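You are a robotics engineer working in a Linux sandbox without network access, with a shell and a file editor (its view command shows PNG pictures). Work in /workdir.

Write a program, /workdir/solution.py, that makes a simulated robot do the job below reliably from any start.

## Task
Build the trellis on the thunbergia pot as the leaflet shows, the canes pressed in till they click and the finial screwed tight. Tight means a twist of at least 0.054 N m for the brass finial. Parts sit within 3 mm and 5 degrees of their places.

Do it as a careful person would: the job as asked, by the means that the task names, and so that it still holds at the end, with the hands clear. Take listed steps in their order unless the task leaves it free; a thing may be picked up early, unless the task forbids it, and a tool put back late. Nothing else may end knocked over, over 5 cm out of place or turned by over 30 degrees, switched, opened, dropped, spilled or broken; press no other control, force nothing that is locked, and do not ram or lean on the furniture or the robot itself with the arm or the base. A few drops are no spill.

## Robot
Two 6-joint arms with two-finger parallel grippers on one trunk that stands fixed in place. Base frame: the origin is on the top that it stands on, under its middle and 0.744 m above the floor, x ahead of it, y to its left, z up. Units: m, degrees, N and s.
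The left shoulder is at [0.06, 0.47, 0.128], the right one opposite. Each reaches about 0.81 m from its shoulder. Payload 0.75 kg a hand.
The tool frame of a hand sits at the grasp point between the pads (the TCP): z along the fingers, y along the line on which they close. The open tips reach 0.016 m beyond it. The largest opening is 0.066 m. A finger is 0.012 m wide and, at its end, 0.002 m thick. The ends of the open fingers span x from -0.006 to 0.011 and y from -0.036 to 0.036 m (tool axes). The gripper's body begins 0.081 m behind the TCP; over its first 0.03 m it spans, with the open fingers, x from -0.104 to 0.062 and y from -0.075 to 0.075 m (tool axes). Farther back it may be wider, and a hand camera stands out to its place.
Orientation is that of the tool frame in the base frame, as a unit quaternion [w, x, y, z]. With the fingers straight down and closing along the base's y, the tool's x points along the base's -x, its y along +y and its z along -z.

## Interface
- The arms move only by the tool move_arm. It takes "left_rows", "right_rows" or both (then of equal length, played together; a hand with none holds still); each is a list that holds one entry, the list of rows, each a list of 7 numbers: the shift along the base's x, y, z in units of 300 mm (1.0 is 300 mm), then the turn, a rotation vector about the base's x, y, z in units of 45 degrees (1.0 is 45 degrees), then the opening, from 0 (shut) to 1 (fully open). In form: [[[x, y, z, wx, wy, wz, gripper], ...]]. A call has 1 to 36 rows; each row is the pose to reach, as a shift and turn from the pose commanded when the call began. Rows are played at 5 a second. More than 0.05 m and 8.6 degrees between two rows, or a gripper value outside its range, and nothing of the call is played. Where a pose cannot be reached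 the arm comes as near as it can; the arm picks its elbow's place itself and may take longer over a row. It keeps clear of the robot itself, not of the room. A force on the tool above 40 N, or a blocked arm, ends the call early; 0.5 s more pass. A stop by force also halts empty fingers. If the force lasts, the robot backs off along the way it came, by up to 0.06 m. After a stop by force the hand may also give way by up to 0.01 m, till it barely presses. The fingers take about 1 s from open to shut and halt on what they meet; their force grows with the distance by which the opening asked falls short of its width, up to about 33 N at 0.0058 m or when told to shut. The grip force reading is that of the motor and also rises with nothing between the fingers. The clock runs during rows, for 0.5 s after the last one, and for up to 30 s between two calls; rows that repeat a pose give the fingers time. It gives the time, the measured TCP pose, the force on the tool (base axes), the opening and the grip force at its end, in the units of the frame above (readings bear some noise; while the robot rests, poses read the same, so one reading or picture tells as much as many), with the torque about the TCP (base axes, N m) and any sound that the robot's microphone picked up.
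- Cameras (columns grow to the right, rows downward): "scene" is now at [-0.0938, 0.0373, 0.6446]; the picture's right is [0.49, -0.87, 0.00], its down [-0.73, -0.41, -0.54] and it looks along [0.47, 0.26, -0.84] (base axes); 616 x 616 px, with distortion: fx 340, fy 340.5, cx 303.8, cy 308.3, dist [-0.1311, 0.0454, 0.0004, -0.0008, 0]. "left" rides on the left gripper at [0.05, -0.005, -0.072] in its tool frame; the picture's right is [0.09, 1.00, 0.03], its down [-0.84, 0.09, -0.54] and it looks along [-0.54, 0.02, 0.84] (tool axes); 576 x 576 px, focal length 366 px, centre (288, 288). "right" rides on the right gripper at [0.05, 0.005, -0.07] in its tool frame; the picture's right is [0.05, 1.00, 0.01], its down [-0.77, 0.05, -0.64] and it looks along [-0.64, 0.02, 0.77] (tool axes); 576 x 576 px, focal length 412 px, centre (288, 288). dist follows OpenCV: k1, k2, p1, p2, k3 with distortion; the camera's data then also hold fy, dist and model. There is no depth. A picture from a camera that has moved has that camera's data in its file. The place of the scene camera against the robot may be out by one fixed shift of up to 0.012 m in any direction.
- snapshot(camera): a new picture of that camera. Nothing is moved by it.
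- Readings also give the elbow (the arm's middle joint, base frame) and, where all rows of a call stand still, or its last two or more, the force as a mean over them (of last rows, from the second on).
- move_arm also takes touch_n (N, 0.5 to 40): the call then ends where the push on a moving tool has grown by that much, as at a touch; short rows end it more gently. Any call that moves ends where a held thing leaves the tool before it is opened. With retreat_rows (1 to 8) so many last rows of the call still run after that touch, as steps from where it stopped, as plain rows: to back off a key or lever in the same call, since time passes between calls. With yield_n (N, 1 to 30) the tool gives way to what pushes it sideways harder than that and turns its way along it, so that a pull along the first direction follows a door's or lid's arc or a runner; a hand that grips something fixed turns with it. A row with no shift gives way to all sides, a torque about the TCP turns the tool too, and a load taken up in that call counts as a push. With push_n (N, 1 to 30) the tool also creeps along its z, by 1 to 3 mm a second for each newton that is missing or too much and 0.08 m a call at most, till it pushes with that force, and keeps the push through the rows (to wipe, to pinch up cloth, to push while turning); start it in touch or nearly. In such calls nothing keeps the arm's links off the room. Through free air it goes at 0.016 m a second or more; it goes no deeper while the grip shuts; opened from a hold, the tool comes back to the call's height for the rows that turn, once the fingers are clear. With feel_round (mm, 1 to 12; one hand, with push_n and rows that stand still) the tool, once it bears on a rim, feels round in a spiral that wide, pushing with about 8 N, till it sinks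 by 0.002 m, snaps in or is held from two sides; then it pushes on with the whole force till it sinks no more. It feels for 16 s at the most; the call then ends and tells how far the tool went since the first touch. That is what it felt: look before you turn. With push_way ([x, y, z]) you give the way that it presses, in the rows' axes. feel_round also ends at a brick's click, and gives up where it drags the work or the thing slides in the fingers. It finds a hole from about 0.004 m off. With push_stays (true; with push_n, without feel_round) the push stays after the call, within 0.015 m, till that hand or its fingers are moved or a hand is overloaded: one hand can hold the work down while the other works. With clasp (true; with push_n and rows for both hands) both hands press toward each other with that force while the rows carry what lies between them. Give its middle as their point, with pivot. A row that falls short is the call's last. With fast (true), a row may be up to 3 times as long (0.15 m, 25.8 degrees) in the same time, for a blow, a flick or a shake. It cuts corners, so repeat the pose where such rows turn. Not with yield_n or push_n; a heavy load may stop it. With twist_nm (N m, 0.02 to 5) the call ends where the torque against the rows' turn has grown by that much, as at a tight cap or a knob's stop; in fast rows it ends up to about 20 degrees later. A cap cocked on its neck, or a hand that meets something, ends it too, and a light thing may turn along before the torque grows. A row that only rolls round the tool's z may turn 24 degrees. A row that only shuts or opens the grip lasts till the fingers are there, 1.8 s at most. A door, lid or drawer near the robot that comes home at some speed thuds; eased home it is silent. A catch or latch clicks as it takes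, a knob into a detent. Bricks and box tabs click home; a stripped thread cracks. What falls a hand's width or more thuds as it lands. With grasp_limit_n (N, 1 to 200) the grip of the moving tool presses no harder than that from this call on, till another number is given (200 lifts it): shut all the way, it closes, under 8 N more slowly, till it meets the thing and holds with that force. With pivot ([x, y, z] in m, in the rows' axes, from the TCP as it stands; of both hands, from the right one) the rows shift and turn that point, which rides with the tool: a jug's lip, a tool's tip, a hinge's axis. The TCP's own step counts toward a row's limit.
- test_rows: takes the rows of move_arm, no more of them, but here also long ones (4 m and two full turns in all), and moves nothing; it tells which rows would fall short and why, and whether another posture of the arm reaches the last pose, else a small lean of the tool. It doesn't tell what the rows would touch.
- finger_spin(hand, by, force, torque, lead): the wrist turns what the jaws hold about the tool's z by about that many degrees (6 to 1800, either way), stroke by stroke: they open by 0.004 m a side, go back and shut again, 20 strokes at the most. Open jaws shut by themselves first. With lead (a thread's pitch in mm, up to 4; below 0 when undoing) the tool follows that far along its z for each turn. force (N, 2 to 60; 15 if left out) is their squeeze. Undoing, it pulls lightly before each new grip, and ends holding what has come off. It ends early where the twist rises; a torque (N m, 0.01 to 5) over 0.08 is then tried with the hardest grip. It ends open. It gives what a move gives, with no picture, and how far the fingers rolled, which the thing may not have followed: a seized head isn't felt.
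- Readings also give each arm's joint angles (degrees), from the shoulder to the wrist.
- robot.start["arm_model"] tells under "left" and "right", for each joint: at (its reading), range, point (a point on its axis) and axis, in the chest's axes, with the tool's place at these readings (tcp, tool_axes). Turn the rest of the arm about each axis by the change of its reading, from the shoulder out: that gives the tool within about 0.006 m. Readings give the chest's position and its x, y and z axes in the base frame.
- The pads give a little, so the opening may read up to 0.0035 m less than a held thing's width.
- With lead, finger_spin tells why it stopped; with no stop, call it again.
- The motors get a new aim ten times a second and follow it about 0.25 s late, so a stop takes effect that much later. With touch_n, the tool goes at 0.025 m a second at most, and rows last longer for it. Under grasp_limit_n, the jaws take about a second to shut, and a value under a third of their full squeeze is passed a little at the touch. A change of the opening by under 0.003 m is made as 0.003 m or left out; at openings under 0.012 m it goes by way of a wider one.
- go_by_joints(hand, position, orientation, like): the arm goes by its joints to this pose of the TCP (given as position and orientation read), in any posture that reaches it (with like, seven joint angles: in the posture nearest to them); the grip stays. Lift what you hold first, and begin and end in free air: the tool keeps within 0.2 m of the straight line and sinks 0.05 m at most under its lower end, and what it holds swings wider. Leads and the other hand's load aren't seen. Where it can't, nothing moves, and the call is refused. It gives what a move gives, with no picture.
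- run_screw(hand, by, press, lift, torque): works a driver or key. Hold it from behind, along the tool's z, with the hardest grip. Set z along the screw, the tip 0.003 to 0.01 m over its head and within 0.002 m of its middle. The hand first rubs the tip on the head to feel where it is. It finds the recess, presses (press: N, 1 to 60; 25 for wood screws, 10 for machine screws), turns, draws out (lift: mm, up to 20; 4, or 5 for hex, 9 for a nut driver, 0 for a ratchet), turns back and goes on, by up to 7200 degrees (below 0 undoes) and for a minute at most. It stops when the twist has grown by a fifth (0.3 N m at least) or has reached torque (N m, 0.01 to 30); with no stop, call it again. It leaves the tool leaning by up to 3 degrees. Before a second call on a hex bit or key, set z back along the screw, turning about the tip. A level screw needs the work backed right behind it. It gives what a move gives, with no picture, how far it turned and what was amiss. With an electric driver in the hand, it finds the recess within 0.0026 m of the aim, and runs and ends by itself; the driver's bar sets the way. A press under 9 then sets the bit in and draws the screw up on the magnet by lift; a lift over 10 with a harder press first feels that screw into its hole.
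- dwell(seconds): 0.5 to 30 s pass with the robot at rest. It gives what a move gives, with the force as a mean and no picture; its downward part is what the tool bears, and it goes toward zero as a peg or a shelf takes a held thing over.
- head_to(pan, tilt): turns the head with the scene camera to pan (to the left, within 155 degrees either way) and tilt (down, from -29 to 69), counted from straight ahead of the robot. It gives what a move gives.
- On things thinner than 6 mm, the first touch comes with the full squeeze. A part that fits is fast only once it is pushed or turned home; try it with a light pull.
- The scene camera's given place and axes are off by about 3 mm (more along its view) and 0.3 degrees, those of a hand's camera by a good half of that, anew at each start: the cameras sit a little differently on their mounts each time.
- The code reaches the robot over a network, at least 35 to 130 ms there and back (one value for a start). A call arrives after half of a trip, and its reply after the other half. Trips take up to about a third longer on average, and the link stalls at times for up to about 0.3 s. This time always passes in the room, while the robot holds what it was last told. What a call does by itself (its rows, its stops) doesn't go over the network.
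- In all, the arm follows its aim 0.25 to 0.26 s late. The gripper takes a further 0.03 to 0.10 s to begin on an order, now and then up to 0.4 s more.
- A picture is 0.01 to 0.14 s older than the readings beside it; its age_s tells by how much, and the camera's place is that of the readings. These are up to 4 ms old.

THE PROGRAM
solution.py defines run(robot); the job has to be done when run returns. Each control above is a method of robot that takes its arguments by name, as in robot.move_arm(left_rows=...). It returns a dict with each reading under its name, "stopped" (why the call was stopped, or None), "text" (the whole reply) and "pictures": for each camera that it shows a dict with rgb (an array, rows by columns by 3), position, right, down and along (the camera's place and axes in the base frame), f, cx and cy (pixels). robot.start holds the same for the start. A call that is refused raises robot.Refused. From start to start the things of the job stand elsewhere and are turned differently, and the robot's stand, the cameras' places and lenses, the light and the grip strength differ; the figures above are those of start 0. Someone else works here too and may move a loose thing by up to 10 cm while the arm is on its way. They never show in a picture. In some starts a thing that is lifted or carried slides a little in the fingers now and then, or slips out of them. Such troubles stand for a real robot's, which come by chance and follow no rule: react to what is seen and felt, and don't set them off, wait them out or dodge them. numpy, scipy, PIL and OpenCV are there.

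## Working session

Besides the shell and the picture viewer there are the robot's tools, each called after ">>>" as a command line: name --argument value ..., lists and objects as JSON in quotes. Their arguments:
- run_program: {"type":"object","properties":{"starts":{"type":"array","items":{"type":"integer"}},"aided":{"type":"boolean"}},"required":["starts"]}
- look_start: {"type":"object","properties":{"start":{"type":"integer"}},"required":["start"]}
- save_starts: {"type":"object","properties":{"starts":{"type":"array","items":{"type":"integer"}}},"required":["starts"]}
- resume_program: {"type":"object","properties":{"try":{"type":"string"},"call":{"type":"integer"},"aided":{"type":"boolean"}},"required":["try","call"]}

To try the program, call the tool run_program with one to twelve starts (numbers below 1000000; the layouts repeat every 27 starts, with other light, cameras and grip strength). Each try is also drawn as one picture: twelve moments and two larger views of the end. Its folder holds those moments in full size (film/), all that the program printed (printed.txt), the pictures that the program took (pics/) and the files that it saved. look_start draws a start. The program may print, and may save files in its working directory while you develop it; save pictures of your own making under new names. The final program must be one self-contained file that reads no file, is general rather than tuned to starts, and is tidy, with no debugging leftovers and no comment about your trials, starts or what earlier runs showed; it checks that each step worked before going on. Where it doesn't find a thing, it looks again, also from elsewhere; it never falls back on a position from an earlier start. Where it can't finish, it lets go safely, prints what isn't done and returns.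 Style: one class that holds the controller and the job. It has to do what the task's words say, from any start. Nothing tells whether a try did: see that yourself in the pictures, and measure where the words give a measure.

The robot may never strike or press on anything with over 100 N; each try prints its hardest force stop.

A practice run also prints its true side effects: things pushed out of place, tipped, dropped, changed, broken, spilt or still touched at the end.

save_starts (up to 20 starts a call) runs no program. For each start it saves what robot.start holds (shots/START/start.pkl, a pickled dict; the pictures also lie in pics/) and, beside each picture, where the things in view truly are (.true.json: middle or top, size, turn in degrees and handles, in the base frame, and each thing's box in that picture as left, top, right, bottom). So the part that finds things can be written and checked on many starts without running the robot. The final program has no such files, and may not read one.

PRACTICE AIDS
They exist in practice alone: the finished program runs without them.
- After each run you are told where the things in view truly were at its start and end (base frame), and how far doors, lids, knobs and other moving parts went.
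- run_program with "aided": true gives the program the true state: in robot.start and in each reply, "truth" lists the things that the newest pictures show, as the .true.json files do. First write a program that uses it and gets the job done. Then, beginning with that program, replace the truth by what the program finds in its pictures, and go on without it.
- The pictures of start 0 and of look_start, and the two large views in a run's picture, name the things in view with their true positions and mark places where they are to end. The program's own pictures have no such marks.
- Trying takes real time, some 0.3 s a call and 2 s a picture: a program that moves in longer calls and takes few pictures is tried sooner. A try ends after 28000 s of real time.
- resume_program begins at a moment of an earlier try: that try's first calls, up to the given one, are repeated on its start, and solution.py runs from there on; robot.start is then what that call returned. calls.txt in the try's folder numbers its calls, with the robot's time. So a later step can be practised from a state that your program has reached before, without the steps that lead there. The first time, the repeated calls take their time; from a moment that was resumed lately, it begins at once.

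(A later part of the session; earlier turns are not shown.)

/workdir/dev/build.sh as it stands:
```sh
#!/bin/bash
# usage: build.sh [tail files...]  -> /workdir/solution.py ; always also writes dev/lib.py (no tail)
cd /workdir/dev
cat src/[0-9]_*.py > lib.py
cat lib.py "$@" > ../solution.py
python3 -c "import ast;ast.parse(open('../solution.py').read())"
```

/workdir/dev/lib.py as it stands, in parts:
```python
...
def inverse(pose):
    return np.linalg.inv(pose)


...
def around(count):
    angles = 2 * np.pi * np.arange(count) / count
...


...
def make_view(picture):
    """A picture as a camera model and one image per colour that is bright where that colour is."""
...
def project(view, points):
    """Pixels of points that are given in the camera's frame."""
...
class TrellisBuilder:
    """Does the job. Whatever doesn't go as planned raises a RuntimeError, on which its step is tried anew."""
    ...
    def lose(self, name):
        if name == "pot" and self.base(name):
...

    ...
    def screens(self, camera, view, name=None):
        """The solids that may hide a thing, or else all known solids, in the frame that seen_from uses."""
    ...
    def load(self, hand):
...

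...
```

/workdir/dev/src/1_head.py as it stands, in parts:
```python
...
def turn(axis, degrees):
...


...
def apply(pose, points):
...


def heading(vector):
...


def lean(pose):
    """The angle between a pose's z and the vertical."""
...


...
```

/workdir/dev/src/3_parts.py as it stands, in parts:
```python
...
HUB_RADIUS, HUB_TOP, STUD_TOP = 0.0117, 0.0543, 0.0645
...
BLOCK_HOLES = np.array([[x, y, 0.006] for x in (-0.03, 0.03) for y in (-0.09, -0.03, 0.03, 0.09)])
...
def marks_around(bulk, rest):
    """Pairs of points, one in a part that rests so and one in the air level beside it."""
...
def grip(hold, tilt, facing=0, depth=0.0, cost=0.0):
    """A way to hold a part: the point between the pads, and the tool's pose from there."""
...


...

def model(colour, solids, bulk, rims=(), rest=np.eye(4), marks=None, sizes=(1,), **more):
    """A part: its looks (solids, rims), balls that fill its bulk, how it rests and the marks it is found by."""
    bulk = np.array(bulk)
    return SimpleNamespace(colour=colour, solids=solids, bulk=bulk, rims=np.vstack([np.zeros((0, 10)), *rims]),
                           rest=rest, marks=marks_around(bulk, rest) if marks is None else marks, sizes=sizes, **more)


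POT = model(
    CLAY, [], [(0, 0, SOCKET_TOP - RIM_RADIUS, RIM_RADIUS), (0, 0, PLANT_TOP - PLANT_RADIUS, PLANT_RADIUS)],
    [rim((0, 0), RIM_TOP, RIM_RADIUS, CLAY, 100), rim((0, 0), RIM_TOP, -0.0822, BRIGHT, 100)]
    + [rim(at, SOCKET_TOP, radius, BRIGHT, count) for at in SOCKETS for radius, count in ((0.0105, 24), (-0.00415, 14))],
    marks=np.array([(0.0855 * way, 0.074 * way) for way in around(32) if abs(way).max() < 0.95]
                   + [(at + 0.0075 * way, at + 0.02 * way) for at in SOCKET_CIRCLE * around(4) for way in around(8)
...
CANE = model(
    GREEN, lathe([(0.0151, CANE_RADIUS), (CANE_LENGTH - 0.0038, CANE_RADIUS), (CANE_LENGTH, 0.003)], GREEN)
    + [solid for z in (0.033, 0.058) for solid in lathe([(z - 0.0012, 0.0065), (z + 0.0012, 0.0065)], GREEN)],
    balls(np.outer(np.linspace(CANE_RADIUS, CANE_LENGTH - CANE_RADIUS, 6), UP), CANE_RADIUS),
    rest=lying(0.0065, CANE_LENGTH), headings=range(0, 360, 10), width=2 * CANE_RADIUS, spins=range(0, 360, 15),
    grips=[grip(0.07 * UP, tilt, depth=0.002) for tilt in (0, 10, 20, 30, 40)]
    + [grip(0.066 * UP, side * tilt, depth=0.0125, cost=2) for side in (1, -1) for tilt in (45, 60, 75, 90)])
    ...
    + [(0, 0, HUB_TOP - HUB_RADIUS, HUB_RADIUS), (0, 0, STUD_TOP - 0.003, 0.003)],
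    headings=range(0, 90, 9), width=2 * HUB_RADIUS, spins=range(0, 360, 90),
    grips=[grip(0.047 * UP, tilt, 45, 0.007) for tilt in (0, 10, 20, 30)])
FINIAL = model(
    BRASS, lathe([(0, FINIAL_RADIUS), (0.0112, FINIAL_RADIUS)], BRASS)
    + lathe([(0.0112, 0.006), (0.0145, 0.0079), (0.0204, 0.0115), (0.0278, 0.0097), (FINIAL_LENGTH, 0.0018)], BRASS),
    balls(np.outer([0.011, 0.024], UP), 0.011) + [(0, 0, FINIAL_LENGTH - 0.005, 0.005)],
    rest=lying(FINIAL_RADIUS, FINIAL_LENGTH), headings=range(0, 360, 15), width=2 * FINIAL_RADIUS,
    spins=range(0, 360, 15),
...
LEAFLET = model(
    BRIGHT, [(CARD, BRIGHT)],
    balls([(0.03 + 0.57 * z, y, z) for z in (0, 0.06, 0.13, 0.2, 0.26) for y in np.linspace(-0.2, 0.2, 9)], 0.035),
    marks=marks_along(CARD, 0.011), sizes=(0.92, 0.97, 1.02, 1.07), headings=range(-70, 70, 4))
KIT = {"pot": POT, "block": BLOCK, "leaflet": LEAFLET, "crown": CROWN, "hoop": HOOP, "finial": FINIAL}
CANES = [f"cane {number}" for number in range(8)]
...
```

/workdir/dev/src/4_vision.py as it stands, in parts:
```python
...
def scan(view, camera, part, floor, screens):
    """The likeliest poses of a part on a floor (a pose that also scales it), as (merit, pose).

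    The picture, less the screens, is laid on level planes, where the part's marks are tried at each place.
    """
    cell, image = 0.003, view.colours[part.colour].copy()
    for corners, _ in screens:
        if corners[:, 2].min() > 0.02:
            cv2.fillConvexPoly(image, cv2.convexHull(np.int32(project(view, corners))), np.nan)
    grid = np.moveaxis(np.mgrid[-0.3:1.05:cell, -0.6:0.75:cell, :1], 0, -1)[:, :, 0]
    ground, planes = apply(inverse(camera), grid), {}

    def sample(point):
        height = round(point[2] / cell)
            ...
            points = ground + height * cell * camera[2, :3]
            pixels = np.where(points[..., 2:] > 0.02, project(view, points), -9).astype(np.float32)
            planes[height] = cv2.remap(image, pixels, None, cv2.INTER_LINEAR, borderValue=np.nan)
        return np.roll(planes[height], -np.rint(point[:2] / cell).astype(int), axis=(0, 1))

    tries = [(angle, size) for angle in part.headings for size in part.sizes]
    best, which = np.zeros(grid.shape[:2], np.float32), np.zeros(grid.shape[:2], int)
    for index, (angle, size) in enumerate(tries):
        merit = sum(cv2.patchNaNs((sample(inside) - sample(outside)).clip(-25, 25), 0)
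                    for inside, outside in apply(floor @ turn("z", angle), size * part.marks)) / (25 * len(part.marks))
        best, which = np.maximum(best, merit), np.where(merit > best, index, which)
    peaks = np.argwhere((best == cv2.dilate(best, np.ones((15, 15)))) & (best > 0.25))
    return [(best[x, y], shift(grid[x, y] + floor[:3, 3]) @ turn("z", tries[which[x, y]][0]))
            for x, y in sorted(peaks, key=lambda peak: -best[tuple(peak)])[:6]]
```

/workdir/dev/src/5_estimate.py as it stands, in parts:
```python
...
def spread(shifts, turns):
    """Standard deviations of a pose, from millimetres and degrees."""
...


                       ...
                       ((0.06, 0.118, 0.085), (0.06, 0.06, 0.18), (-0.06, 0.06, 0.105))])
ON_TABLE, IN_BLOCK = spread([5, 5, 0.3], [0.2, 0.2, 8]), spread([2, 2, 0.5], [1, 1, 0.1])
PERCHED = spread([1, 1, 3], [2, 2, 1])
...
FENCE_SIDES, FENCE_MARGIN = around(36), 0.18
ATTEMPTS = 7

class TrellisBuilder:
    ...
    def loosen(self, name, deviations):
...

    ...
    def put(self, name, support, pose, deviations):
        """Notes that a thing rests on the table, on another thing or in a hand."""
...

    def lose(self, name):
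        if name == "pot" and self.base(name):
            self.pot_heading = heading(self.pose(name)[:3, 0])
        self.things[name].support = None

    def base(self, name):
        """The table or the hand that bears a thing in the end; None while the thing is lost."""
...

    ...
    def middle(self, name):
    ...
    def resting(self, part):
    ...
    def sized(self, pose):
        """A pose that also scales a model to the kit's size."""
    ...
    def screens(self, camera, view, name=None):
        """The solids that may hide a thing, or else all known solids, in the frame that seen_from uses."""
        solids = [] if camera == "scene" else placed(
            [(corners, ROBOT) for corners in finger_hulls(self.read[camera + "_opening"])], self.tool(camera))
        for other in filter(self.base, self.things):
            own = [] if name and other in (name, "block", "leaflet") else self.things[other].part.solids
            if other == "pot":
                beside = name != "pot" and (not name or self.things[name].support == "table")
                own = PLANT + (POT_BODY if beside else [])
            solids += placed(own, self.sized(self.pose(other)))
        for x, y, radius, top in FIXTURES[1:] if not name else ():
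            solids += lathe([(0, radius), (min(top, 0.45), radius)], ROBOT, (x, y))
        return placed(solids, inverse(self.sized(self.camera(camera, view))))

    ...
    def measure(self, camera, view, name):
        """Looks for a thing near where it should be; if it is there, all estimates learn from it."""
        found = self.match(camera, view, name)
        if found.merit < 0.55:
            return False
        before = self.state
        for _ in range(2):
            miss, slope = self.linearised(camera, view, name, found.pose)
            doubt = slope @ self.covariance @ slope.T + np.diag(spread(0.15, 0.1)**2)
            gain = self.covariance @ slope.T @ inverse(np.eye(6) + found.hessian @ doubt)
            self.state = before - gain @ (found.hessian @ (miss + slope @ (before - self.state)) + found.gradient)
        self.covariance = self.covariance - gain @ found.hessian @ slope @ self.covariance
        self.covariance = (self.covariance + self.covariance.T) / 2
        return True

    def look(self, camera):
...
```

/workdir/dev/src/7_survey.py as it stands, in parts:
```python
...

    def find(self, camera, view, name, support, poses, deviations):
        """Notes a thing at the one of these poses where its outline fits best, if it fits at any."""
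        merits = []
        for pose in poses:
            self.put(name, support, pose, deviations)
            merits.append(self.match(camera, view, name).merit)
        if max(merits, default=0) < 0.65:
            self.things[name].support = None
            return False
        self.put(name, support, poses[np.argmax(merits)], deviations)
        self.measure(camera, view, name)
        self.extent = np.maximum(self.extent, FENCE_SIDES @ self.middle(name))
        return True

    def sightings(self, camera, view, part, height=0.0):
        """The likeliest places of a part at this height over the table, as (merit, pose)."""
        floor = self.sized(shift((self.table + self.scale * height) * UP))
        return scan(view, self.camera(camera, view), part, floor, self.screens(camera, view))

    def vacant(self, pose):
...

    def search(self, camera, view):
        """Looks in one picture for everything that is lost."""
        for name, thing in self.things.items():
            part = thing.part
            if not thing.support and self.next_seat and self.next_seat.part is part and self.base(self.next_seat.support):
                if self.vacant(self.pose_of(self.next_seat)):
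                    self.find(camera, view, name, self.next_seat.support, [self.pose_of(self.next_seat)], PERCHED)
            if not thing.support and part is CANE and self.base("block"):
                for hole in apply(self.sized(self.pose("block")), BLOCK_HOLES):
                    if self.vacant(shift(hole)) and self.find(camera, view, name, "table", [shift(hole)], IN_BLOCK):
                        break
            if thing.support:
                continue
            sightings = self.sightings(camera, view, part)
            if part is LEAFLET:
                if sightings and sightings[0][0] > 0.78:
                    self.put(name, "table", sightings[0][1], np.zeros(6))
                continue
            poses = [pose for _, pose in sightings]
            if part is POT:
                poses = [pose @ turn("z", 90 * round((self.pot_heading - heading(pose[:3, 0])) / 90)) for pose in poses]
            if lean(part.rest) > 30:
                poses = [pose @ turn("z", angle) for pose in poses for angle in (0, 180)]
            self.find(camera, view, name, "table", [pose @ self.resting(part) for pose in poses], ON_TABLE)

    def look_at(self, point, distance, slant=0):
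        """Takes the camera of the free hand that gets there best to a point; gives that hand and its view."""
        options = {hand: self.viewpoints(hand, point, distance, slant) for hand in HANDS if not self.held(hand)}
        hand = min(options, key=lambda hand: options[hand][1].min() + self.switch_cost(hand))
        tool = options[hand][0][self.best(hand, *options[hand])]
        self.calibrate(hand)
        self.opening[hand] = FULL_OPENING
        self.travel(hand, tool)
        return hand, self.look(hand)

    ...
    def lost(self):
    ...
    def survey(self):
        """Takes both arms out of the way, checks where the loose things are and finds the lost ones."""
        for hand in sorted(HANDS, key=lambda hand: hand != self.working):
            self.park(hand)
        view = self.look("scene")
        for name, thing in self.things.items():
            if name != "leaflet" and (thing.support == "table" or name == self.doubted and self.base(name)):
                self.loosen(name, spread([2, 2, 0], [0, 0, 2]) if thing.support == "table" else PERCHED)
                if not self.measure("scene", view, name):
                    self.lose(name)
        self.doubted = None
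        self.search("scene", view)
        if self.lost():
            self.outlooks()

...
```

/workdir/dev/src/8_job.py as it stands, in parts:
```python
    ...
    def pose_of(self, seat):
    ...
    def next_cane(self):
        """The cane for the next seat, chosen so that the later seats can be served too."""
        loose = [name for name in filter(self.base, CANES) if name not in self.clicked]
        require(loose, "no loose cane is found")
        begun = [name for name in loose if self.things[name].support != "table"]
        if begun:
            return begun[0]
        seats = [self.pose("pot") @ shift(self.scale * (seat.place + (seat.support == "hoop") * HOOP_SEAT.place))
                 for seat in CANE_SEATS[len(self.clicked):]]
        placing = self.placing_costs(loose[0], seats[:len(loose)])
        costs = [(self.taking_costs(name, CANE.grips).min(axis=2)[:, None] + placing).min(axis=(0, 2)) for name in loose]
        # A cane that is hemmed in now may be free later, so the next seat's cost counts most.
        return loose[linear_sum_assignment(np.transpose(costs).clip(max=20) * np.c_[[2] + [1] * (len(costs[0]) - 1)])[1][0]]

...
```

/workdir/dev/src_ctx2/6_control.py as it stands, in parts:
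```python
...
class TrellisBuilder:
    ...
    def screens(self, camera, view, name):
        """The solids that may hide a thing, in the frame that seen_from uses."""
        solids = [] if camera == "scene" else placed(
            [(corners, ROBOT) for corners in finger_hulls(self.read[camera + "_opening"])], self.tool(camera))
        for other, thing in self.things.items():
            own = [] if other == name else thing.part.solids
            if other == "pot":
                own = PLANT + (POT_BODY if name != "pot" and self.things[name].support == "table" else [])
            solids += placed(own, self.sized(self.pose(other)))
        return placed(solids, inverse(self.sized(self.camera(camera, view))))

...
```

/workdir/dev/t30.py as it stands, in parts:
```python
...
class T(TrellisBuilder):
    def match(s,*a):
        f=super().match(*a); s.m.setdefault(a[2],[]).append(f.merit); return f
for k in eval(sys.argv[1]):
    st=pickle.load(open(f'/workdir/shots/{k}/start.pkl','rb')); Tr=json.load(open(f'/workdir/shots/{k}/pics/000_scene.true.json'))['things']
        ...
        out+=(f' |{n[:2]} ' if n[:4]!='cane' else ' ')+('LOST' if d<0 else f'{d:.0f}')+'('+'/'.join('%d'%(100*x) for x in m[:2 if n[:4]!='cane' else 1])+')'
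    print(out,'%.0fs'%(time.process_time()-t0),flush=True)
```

```bash
cd /workdir/dev; cat > ed.py <<'E'
def sub(f,a,b,n=1):
    f='/workdir/dev/src/'+f if '/' not in f else f
    s=open(f).read(); assert s.count(a)==n,(f,a,s.count(a)); open(f,'w').write(s.replace(a,b))
def between(f,a,b,new):
    """replace from a up to (not including) b"""
    f='/workdir/dev/src/'+f if '/' not in f else f
    s=open(f).read(); assert s.count(a)==1,(f,a,s.count(a)); i=s.index(a); j=s.index(b,i+1) if b else len(s); open(f,'w').write(s[:i]+new+s[j:])
E
python3 - <<'E'
from ed import *
sub('5_estimate.py','''        if found.merit < 0.55:
            return False
        before = self.state
''','''        if found.merit > 0.55:
            self.learn(camera, view, name, found)
        return found.merit > 0.55

    def learn(self, camera, view, name, found):
        before = self.state
''')
sub('5_estimate.py','''        self.covariance = (self.covariance + self.covariance.T) / 2
        return True
''','''        self.covariance = (self.covariance + self.covariance.T) / 2
''')
sub('5_estimate.py','''        self.things[name].support = None
''','''        for other, thing in self.things.items():
            if other == name or thing.support == name == "block":
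                thing.support = None
''')
sub('5_estimate.py','self.things[name].support == "table")','self.things[name].support in LOOSE)')
sub('5_estimate.py','ATTEMPTS = 7','LOOSE, ATTEMPTS = ("table", "block"), 7')
sub('5_estimate.py','spread([5, 5, 0.3], [0.2, 0.2, 8])','spread([7, 7, 0.3], [0.2, 0.2, 10])')
between('7_survey.py','    def find(','    def sightings','''    def find(self, camera, view, name, support, poses, deviations):
        """Notes a thing at the one of these poses where its outline fits best, if it fits at any."""
        fits = []
        for pose in poses:
            self.put(name, support, pose, deviations)
            fits.append(self.match(camera, view, name))
        found, pose = max(zip(fits, poses), key=lambda pair: pair[0].merit)
        if found.merit < self.things[name].part.sure:
            self.things[name].support = None
            return False
        # A place on the table was guessed from this same picture, so the guess itself tells nothing.
        self.put(name, support, pose, deviations + (support == "table") * spread([50, 50, 0], 0))
        self.learn(camera, view, name, found)
        self.extent = np.maximum(self.extent, FENCE_SIDES @ self.middle(name))
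        return True

''')
between('7_survey.py','    def search(','    def look_at','''    def search(self, camera, view):
        """Looks in one picture for everything that is lost."""
        for name in self.lost():
            if name == "leaflet":
                for merit, pose in self.sightings(camera, view, LEAFLET)[:1]:
                    if merit > LEAFLET.sure:
                        self.put(name, "table", pose, np.zeros(6))
            else:
                any(self.find(camera, view, name, *guess) for guess in self.guesses(camera, view, self.things[name].part))

    def guesses(self, camera, view, part):
        """Where a lost part may be, the likeliest first, as (support, poses, deviations)."""
        seat = self.next_seat
        if seat and seat.part is part and self.base(seat.support) and self.vacant(self.pose_of(seat)):
            yield seat.support, [self.pose_of(seat)], PERCHED
        if part is CANE and self.base("block"):
            for hole in filter(self.vacant, map(shift, apply(self.sized(self.pose("block")), BLOCK_HOLES))):
                yield "block", [hole], IN_BLOCK
        for _, pose in self.sightings(camera, view, part):
            angles = (0, 180) if lean(part.rest) > 30 else (0,)
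            if part is POT:
                angles = (90 * round((self.pot_heading - heading(pose[:3, 0])) / 90),)
            yield "table", [pose @ turn("z", angle) @ self.resting(part) for angle in angles], ON_TABLE

''')
sub('7_survey.py','''(thing.support == "table" or name == self.doubted and self.base(name)):
                self.loosen(name, spread([2, 2, 0], [0, 0, 2]) if thing.support == "table" else PERCHED)''','''(thing.support in LOOSE or name == self.doubted and self.base(name)):
                self.loosen(name, spread([2, 2, 0], [0, 0, 2]) if thing.support in LOOSE else PERCHED)''')
sub('8_job.py','.support != "table"]','.support not in LOOSE]')
sub('3_parts.py','''marks=None, sizes=(1,), **more):''','''marks=None, **more):''')
sub('3_parts.py','''    return SimpleNamespace(colour=colour, solids=solids, bulk=bulk, rims=np.vstack([np.zeros((0, 10)), *rims]),
                           rest=rest, marks=marks_around(bulk, rest) if marks is None else marks, sizes=sizes, **more)''','''    return SimpleNamespace(colour=colour, solids=solids, bulk=bulk, rims=np.vstack([np.zeros((0, 10)), *rims]),
                           rest=rest, marks=marks_around(bulk, rest) if marks is None else marks,
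                           **{"sizes": (1,), "contrast": 25, "sure": 0.65, **more})''')
sub('3_parts.py','headings=range(0, 90, 9), width=2 * HUB_RADIUS','headings=range(0, 90, 9), sure=0.8, width=2 * HUB_RADIUS')
sub('3_parts.py','''    spins=range(0, 360, 15),
    grips=[grip(0.013''','''    contrast=90, spins=range(0, 360, 15),
    grips=[grip(0.013''')
sub('3_parts.py','headings=range(-70, 70, 4))','headings=range(-70, 70, 4), sure=0.78)')
sub('4_vision.py','cell, image = 0.003, view.colours[part.colour].copy()','cell, image = 0.003, view.colours[part.colour] / part.contrast')
sub('4_vision.py','.clip(-25, 25), 0)','.clip(-1, 1), 0)')
sub('4_vision.py','/ (25 * len(part.marks))','/ len(part.marks)')
sub('/workdir/dev/t30.py','''for k in eval''','''    def sightings(s,c,v,p,*a):
        r=super().sightings(c,v,p,*a)
        if p is FINIAL: s.fs=[(round(float(m),2),q[:2,3].round(2).tolist()) for m,q in r[:3]]
        return r
for k in eval''')
sub('/workdir/dev/t30.py',"print(out,","print(out[:out.index('|fi')+22],b.fs,min(min(b.m[c]) for c in CANES).round(2),")
E
./build.sh; (OMP_NUM_THREADS=1 python3 t30.py "range(0,27,2)" > o0.txt 2>&1 & OMP_NUM_THREADS=1 python3 t30.py "range(1,27,2)" > o1.txt 2>&1; wait; sort -n o0.txt o1.txt)
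```

```text
 0 sc -0.001 |po 7(100) |bl 7(85) L |cr 8(93) |ho 7(88) |fi 6(100/62) 7(100) 7 [(0.98, [0.08, 0.31]), (0.27, [0.3, 0.21])] 0.97 4s
 1 sc -0.009 |po 6(100) |bl 0(86) L |cr 5(98) |ho 6(91) |fi 248(83/0) 7(100) 7 [(0.31, [0.27, 0.13])] 1.0 4s
 2 sc +0.017 |po 12(99) |bl 12(94) L |cr 16(95) |ho 14(86) |fi 13(69) 12(100) 11( [(0.96, [0.34, -0.02])] 1.0 4s
 3 sc +0.012 |po 4(98) |bl 8(92) L |cr 4(98) |ho 7(85) |fi LOST(0) 8(100) 8(1 [] 1.0 4s
 4 sc +0.003 |po 8(99) |bl 8(94) L |cr 8(86) |ho 8(89) |fi 6(100/53) 9(100) 9 [(1.0, [0.03, -0.14]), (0.26, [0.12, 0.21])] 1.0 4s
 5 sc -0.002 |po 10(98) |bl 7(92) - |cr 11(93) |ho 11(87) |fi 8(100/72) 9(100) 8 [(0.84, [0.4, -0.18]), (0.26, [0.7, 0.46])] 1.0 4s
 6 sc +0.004 |po 10(97) |bl 11(91) L |cr 10(93) |ho 11(83) |fi 9(92/57) 10(97) 10 [(0.88, [0.09, 0.3])] 0.97 4s
 7 sc +0.008 |po 10(97) |bl 12(90) - |cr 8(90) |ho 11(82) |fi 12(92/75) 12(100)  [(1.0, [0.32, -0.09]), (0.33, [1.04, -0.09]), (0.28, [0.72, 0.74])] 1.0 4s
 8 sc +0.005 |po 11(99) |bl 10(93) L |cr 10(96) |ho 12(88) |fi LOST(0) 10(100) 10 [] 1.0 3s
 9 sc +0.006 |po 8(96) |bl 10(77) L |cr 7(90) |ho 6(87) |fi 10(96/67) 10(100)  [(0.82, [0.08, -0.12]), (0.26, [1.04, -0.18]), (0.25, [0.28, -0.02])] 0.97 3s
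10 sc -0.000 |po 8(100) |bl 0(97) L |cr 9(91) |ho 7(82) |fi 8(96/64) 10(100) 1 [(0.97, [0.37, 0.04])] 1.0 3s
11 sc +0.009 |po 14(98) |bl 0(90) L |cr 16(97) |ho 15(89) |fi 7(97/48) 12(100) 1 [(1.0, [-0.1, 0.09]), (1.0, [-0.1, 0.09]), (1.0, [-0.1, 0.1])] 1.0 3s
12 sc -0.022 |po 18(99) |bl 15(80) L |cr 23(94) |ho 16(83) |fi 25(96/70) 14(78) 1 [(0.99, [0.21, -0.27]), (0.26, [1.04, -0.07])] 0.78 4s
13 sc +0.010 |po 14(99) |bl 15(79) L |cr 16(94) |ho 16(87) |fi 8(94/50) 15(100) 1 [(1.0, [-0.05, 0.08]), (1.0, [-0.05, 0.08])] 0.95 4s
14 sc -0.003 |po 6(95) |bl 11(93) - |cr 3(98) |ho 4(81) |fi 698(73/65) 9(100)  [(0.33, [0.66, 0.42]), (0.31, [0.27, 0.75]), (0.29, [0.9, 0.74])] 0.97 4s
15 sc +0.009 |po 12(100) |bl 9(91) L |cr 15(92) |ho 14(82) |fi 15(90/50) 9(100) 9 [(1.0, [0.34, 0.0]), (0.27, [0.09, 0.1]), (0.26, [0.08, 0.08])] 0.95 4s
16 sc +0.004 |po 11(100) |bl 10(94/38) - |cr 12(91) |ho 12(88) |fi 11(100/57) 10(97)  [(1.0, [0.02, 0.1]), (1.0, [0.02, 0.1]), (0.51, [0.59, 0.61])] 0.8 4s
17 sc +0.002 |po 1(99) |bl 0(93) L |cr 2(93/69) |ho 3(86) |fi LOST(57/0) 2(100)  [(0.47, [0.12, -0.12])] 1.0 4s
18 sc -0.004 |po 7(97) |bl 0(93) L |cr 7(92) |ho 5(86) |fi 13(87/66) 9(100) 9 [(0.29, [0.18, -0.07])] 1.0 4s
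19 sc -0.011 |po 7(99) |bl 7(87) - |cr 4(92) |ho 7(88) |fi 3(96/66) 6(100) 7( [(0.99, [0.42, -0.15]), (0.31, [0.26, -0.01]), (0.3, [0.4, 0.74])] 0.98 4s
20 sc +0.005 |po 8(99) |bl 9(92) L |cr 8(97) |ho 8(89) |fi 14(91/53) 10(94) 1 [(1.0, [-0.05, 0.06]), (1.0, [-0.05, 0.06]), (1.0, [-0.05, 0.07])] 0.94 4s
21 sc +0.003 |po 7(96) |bl 7(89) L |cr 7(93/76) |ho 8(87) |fi 5(93/48) 6(100) 7( [(1.0, [0.02, 0.22])] 0.97 4s
22 sc +0.000 |po 8(97) |bl 9(93) L |cr 8(93/72) |ho 9(88) |fi 9(94/43) 8(100) 9( [(0.99, [0.25, 0.1]), (0.26, [0.42, 0.07])] 1.0 4s
23 sc +0.002 |po 15(99) |bl 19(77) - |cr 15(94) |ho 14(94) |fi 16(88/68) 15(100)  [(0.8, [0.37, -0.22]), (0.3, [0.79, 0.49]), (0.29, [0.26, -0.02])] 0.98 4s
24 sc +0.004 |po 8(99) |bl 8(86) L |cr 10(97) |ho 8(91) |fi 11(96/71) 7(100) 7 [(0.98, [0.33, -0.1]), (0.25, [0.83, -0.6])] 1.0 4s
25 sc +0.008 |po 10(99) |bl 0(93) L |cr 9(92) |ho 10(87) |fi LOST(0) 10(100) 11 [] 1.0 3s
26 sc -0.001 |po 6(97) |bl 0(90) L |cr 4(96) |ho 3(81) |fi 6(100/72) 4(97) 5( [(0.86, [0.35, 0.09])] 0.97 4s
```

>>> save_starts --starts '[27,28,29,30,31,32,33,34,35,36,37,38,39,40,41,42,43,44,45,46]'

```text
shots/27: start.pkl, pics/000_scene.true.json, pics/000_right.true.json, pics/000_left.true.json
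shots/28: start.pkl, pics/000_scene.true.json, pics/000_right.true.json, pics/000_left.true.json
shots/29: start.pkl, pics/000_scene.true.json, pics/000_right.true.json, pics/000_left.true.json
shots/30: start.pkl, pics/000_scene.true.json, pics/000_right.true.json, pics/000_left.true.json
shots/31: start.pkl, pics/000_scene.true.json, pics/000_right.true.json, pics/000_left.true.json
shots/32: start.pkl, pics/000_scene.true.json, pics/000_right.true.json, pics/000_left.true.json
shots/33: start.pkl, pics/000_scene.true.json, pics/000_right.true.json, pics/000_left.true.json
shots/34: start.pkl, pics/000_scene.true.json, pics/000_right.true.json, pics/000_left.true.json
shots/35: start.pkl, pics/000_scene.true.json, pics/000_right.true.json, pics/000_left.true.json
shots/36: start.pkl, pics/000_scene.true.json, pics/000_right.true.json, pics/000_left.true.json
shots/37: start.pkl, pics/000_scene.true.json, pics/000_right.true.json, pics/000_left.true.json
shots/38: start.pkl, pics/000_scene.true.json, pics/000_right.true.json, pics/000_left.true.json
shots/39: start.pkl, pics/000_scene.true.json, pics/000_right.true.json, pics/000_left.true.json
shots/40: start.pkl, pics/000_scene.true.json, pics/000_right.true.json, pics/000_left.true.json
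shots/41: start.pkl, pics/000_scene.true.json, pics/000_right.true.json, pics/000_left.true.json
shots/42: start.pkl, pics/000_scene.true.json, pics/000_right.true.json, pics/000_left.true.json
shots/43: start.pkl, pics/000_scene.true.json, pics/000_right.true.json, pics/000_left.true.json
shots/44: start.pkl, pics/000_scene.true.json, pics/000_right.true.json, pics/000_left.true.json
shots/45: start.pkl, pics/000_scene.true.json, pics/000_right.true.json, pics/000_left.true.json
shots/46: start.pkl, pics/000_scene.true.json, pics/000_right.true.json, pics/000_left.true.json
```

```bash
cd /workdir/dev; python3 - <<'E'
import pickle,json
from lib import *
for k in (0,1,2,5,9):
  for kk in (k,k+27):
    T=json.load(open(f'/workdir/shots/{kk}/pics/000_scene.true.json'))['things']
    print(kk,[(t['name'][-5:],t['centre'][:2],t['yaw']) for t in T if t['name']!='trellis cane'])
ims=[]
for k in (1,3,14):
    st=pickle.load(open(f'/workdir/shots/{k}/start.pkl','rb')); b=TrellisBuilder(SimpleNamespace(start=st)); v=make_view(st['pictures']['scene']); b.search("scene",v); b.lose("finial")
    im=st['pictures']['scene']['rgb'].copy()
    for c,_ in b.screens("scene",v):
        if c[:,2].min()>.02: cv2.polylines(im,[cv2.convexHull(np.int32(project(v,c)))],True,(255,0,255),1)
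    ims.append(im)
cv2.imwrite('m0.png',np.hstack(ims)[...,::-1])
E
```

```text
0 [('a pot', [0.242, 0.285], -156.0), (' hoop', [0.448, 0.457], -132.0), ('crown', [0.608, 0.329], 143.0), ('inial', [0.075, 0.318], 59.0), ('block', [0.153, 0.059], -144.0)]
27 [('a pot', [0.242, 0.285], -156.0), (' hoop', [0.448, 0.457], -132.0), ('crown', [0.608, 0.329], 143.0), ('inial', [0.075, 0.318], 59.0)]
1 [('a pot', [0.241, 0.204], -136.0), (' hoop', [0.335, 0.441], 116.0), ('crown', [0.529, 0.362], 59.0), ('inial', [0.143, -0.068], -106.0)]
28 [('a pot', [0.241, 0.204], -136.0), (' hoop', [0.335, 0.441], 116.0), ('crown', [0.529, 0.362], 59.0), ('inial', [0.143, -0.068], -106.0)]
2 [('a pot', [0.209, 0.33], 155.0), (' hoop', [0.354, 0.124], 22.0), ('crown', [0.515, 0.324], -154.0), ('inial', [0.334, -0.013], 24.0), ('block', [0.115, 0.154], -141.0)]
29 [('a pot', [0.209, 0.33], 155.0), (' hoop', [0.354, 0.124], 22.0), ('crown', [0.515, 0.324], -154.0), ('inial', [0.334, -0.013], 24.0)]
5 [('a pot', [0.273, 0.061], -82.0), (' hoop', [0.208, 0.344], -87.0), ('crown', [0.393, 0.347], 55.0), ('inial', [0.39, -0.187], 180.0), ('block', [0.214, -0.167], -82.0), ('aflet', [0.615, 0.365], -92.0)]
32 [('a pot', [0.273, 0.061], -82.0), (' hoop', [0.208, 0.344], -87.0), ('crown', [0.393, 0.347], 55.0), ('inial', [0.39, -0.187], 180.0), ('block', [0.214, -0.167], -82.0)]
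9 [('a pot', [0.299, 0.063], 103.0), (' hoop', [0.098, 0.255], -123.0), ('crown', [0.446, 0.291], 10.0), ('inial', [0.075, -0.113], 173.0), ('block', [0.251, -0.108], -90.0), ('aflet', [0.638, 0.401], -91.0)]
36 [('a pot', [0.299, 0.063], 103.0), (' hoop', [0.098, 0.255], -123.0), ('crown', [0.446, 0.291], 10.0), ('inial', [0.075, -0.113], 173.0), ('block', [0.251, -0.108], -90.0)]
```

View /workdir/dev/m0.png

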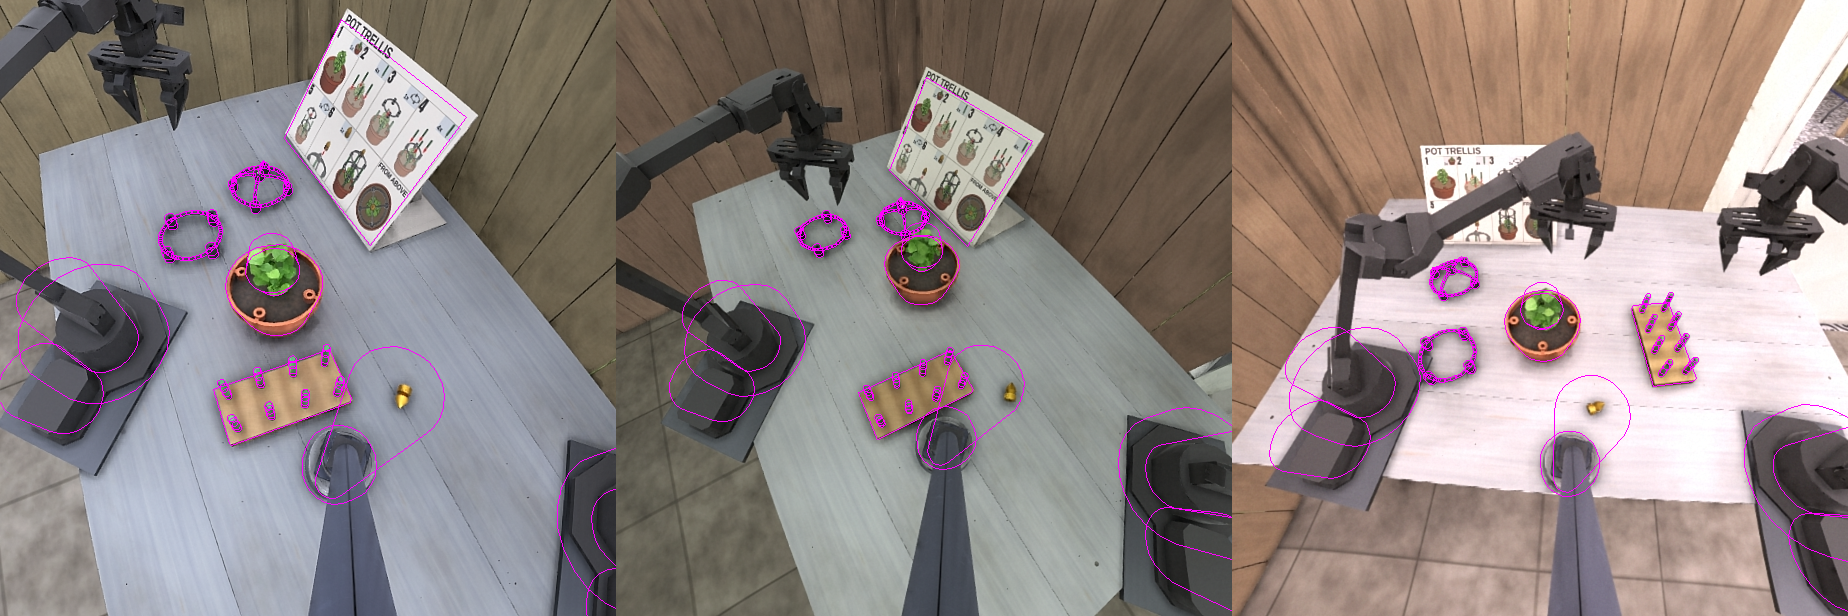

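```bash
cd /workdir/dev; python3 - <<'E'
import pickle,json
from lib import *
r=[]
for k in range(47):
    st=pickle.load(open(f'/workdir/shots/{k}/start.pkl','rb')); p=st['pictures']['scene']['position']; pan,tilt=st['head pan, tilt']
    r.append([k,*p,pan,tilt,p[0]-p[1]/np.tan(np.radians(pan))])
np.set_printoptions(suppress=True,precision=3); print(np.array(r)[::5])
# mast edges
for k in (1,3,14):
    st=pickle.load(open(f'/workdir/shots/{k}/start.pkl','rb')); v=make_view(st['pictures']['scene']); im=st['pictures']['scene']['rgb'].copy()
    for z in np.arange(0.05,.5,.05):
        c=apply(inverse(v.pose),0.02*around(24)+[-0.25*z,0,z]); cv2.polylines(im,[np.int32(project(v,c))],True,(255,0,255),1)
    r=im[380:,220:460] if k==1 else np.hstack([r,im[380:,220:460]])
cv2.imwrite('m0.png',cv2.resize(r,None,fx=2,fy=2)[...,::-1])
E
```

```text
[[ 0.    -0.094  0.037  0.645 29.4   57.4   -0.16 ]
 [ 5.    -0.081  0.014  0.65  10.2   53.7   -0.16 ]
 [10.    -0.093  0.03   0.642 24.2   59.5   -0.16 ]
 [15.    -0.088  0.021  0.643 15.9   58.6   -0.16 ]
 [20.    -0.096  0.023  0.637 19.4   63.5   -0.16 ]
 [25.    -0.095  0.029  0.64  24.1   61.    -0.16 ]
 [30.    -0.088  0.021  0.643 16.3   58.5   -0.16 ]
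 [35.    -0.09   0.025  0.643 19.6   58.4   -0.16 ]
 [40.    -0.095  0.036  0.643 29.    58.7   -0.16 ]
 [45.    -0.093  0.023  0.639 18.8   61.6   -0.16 ]]
```

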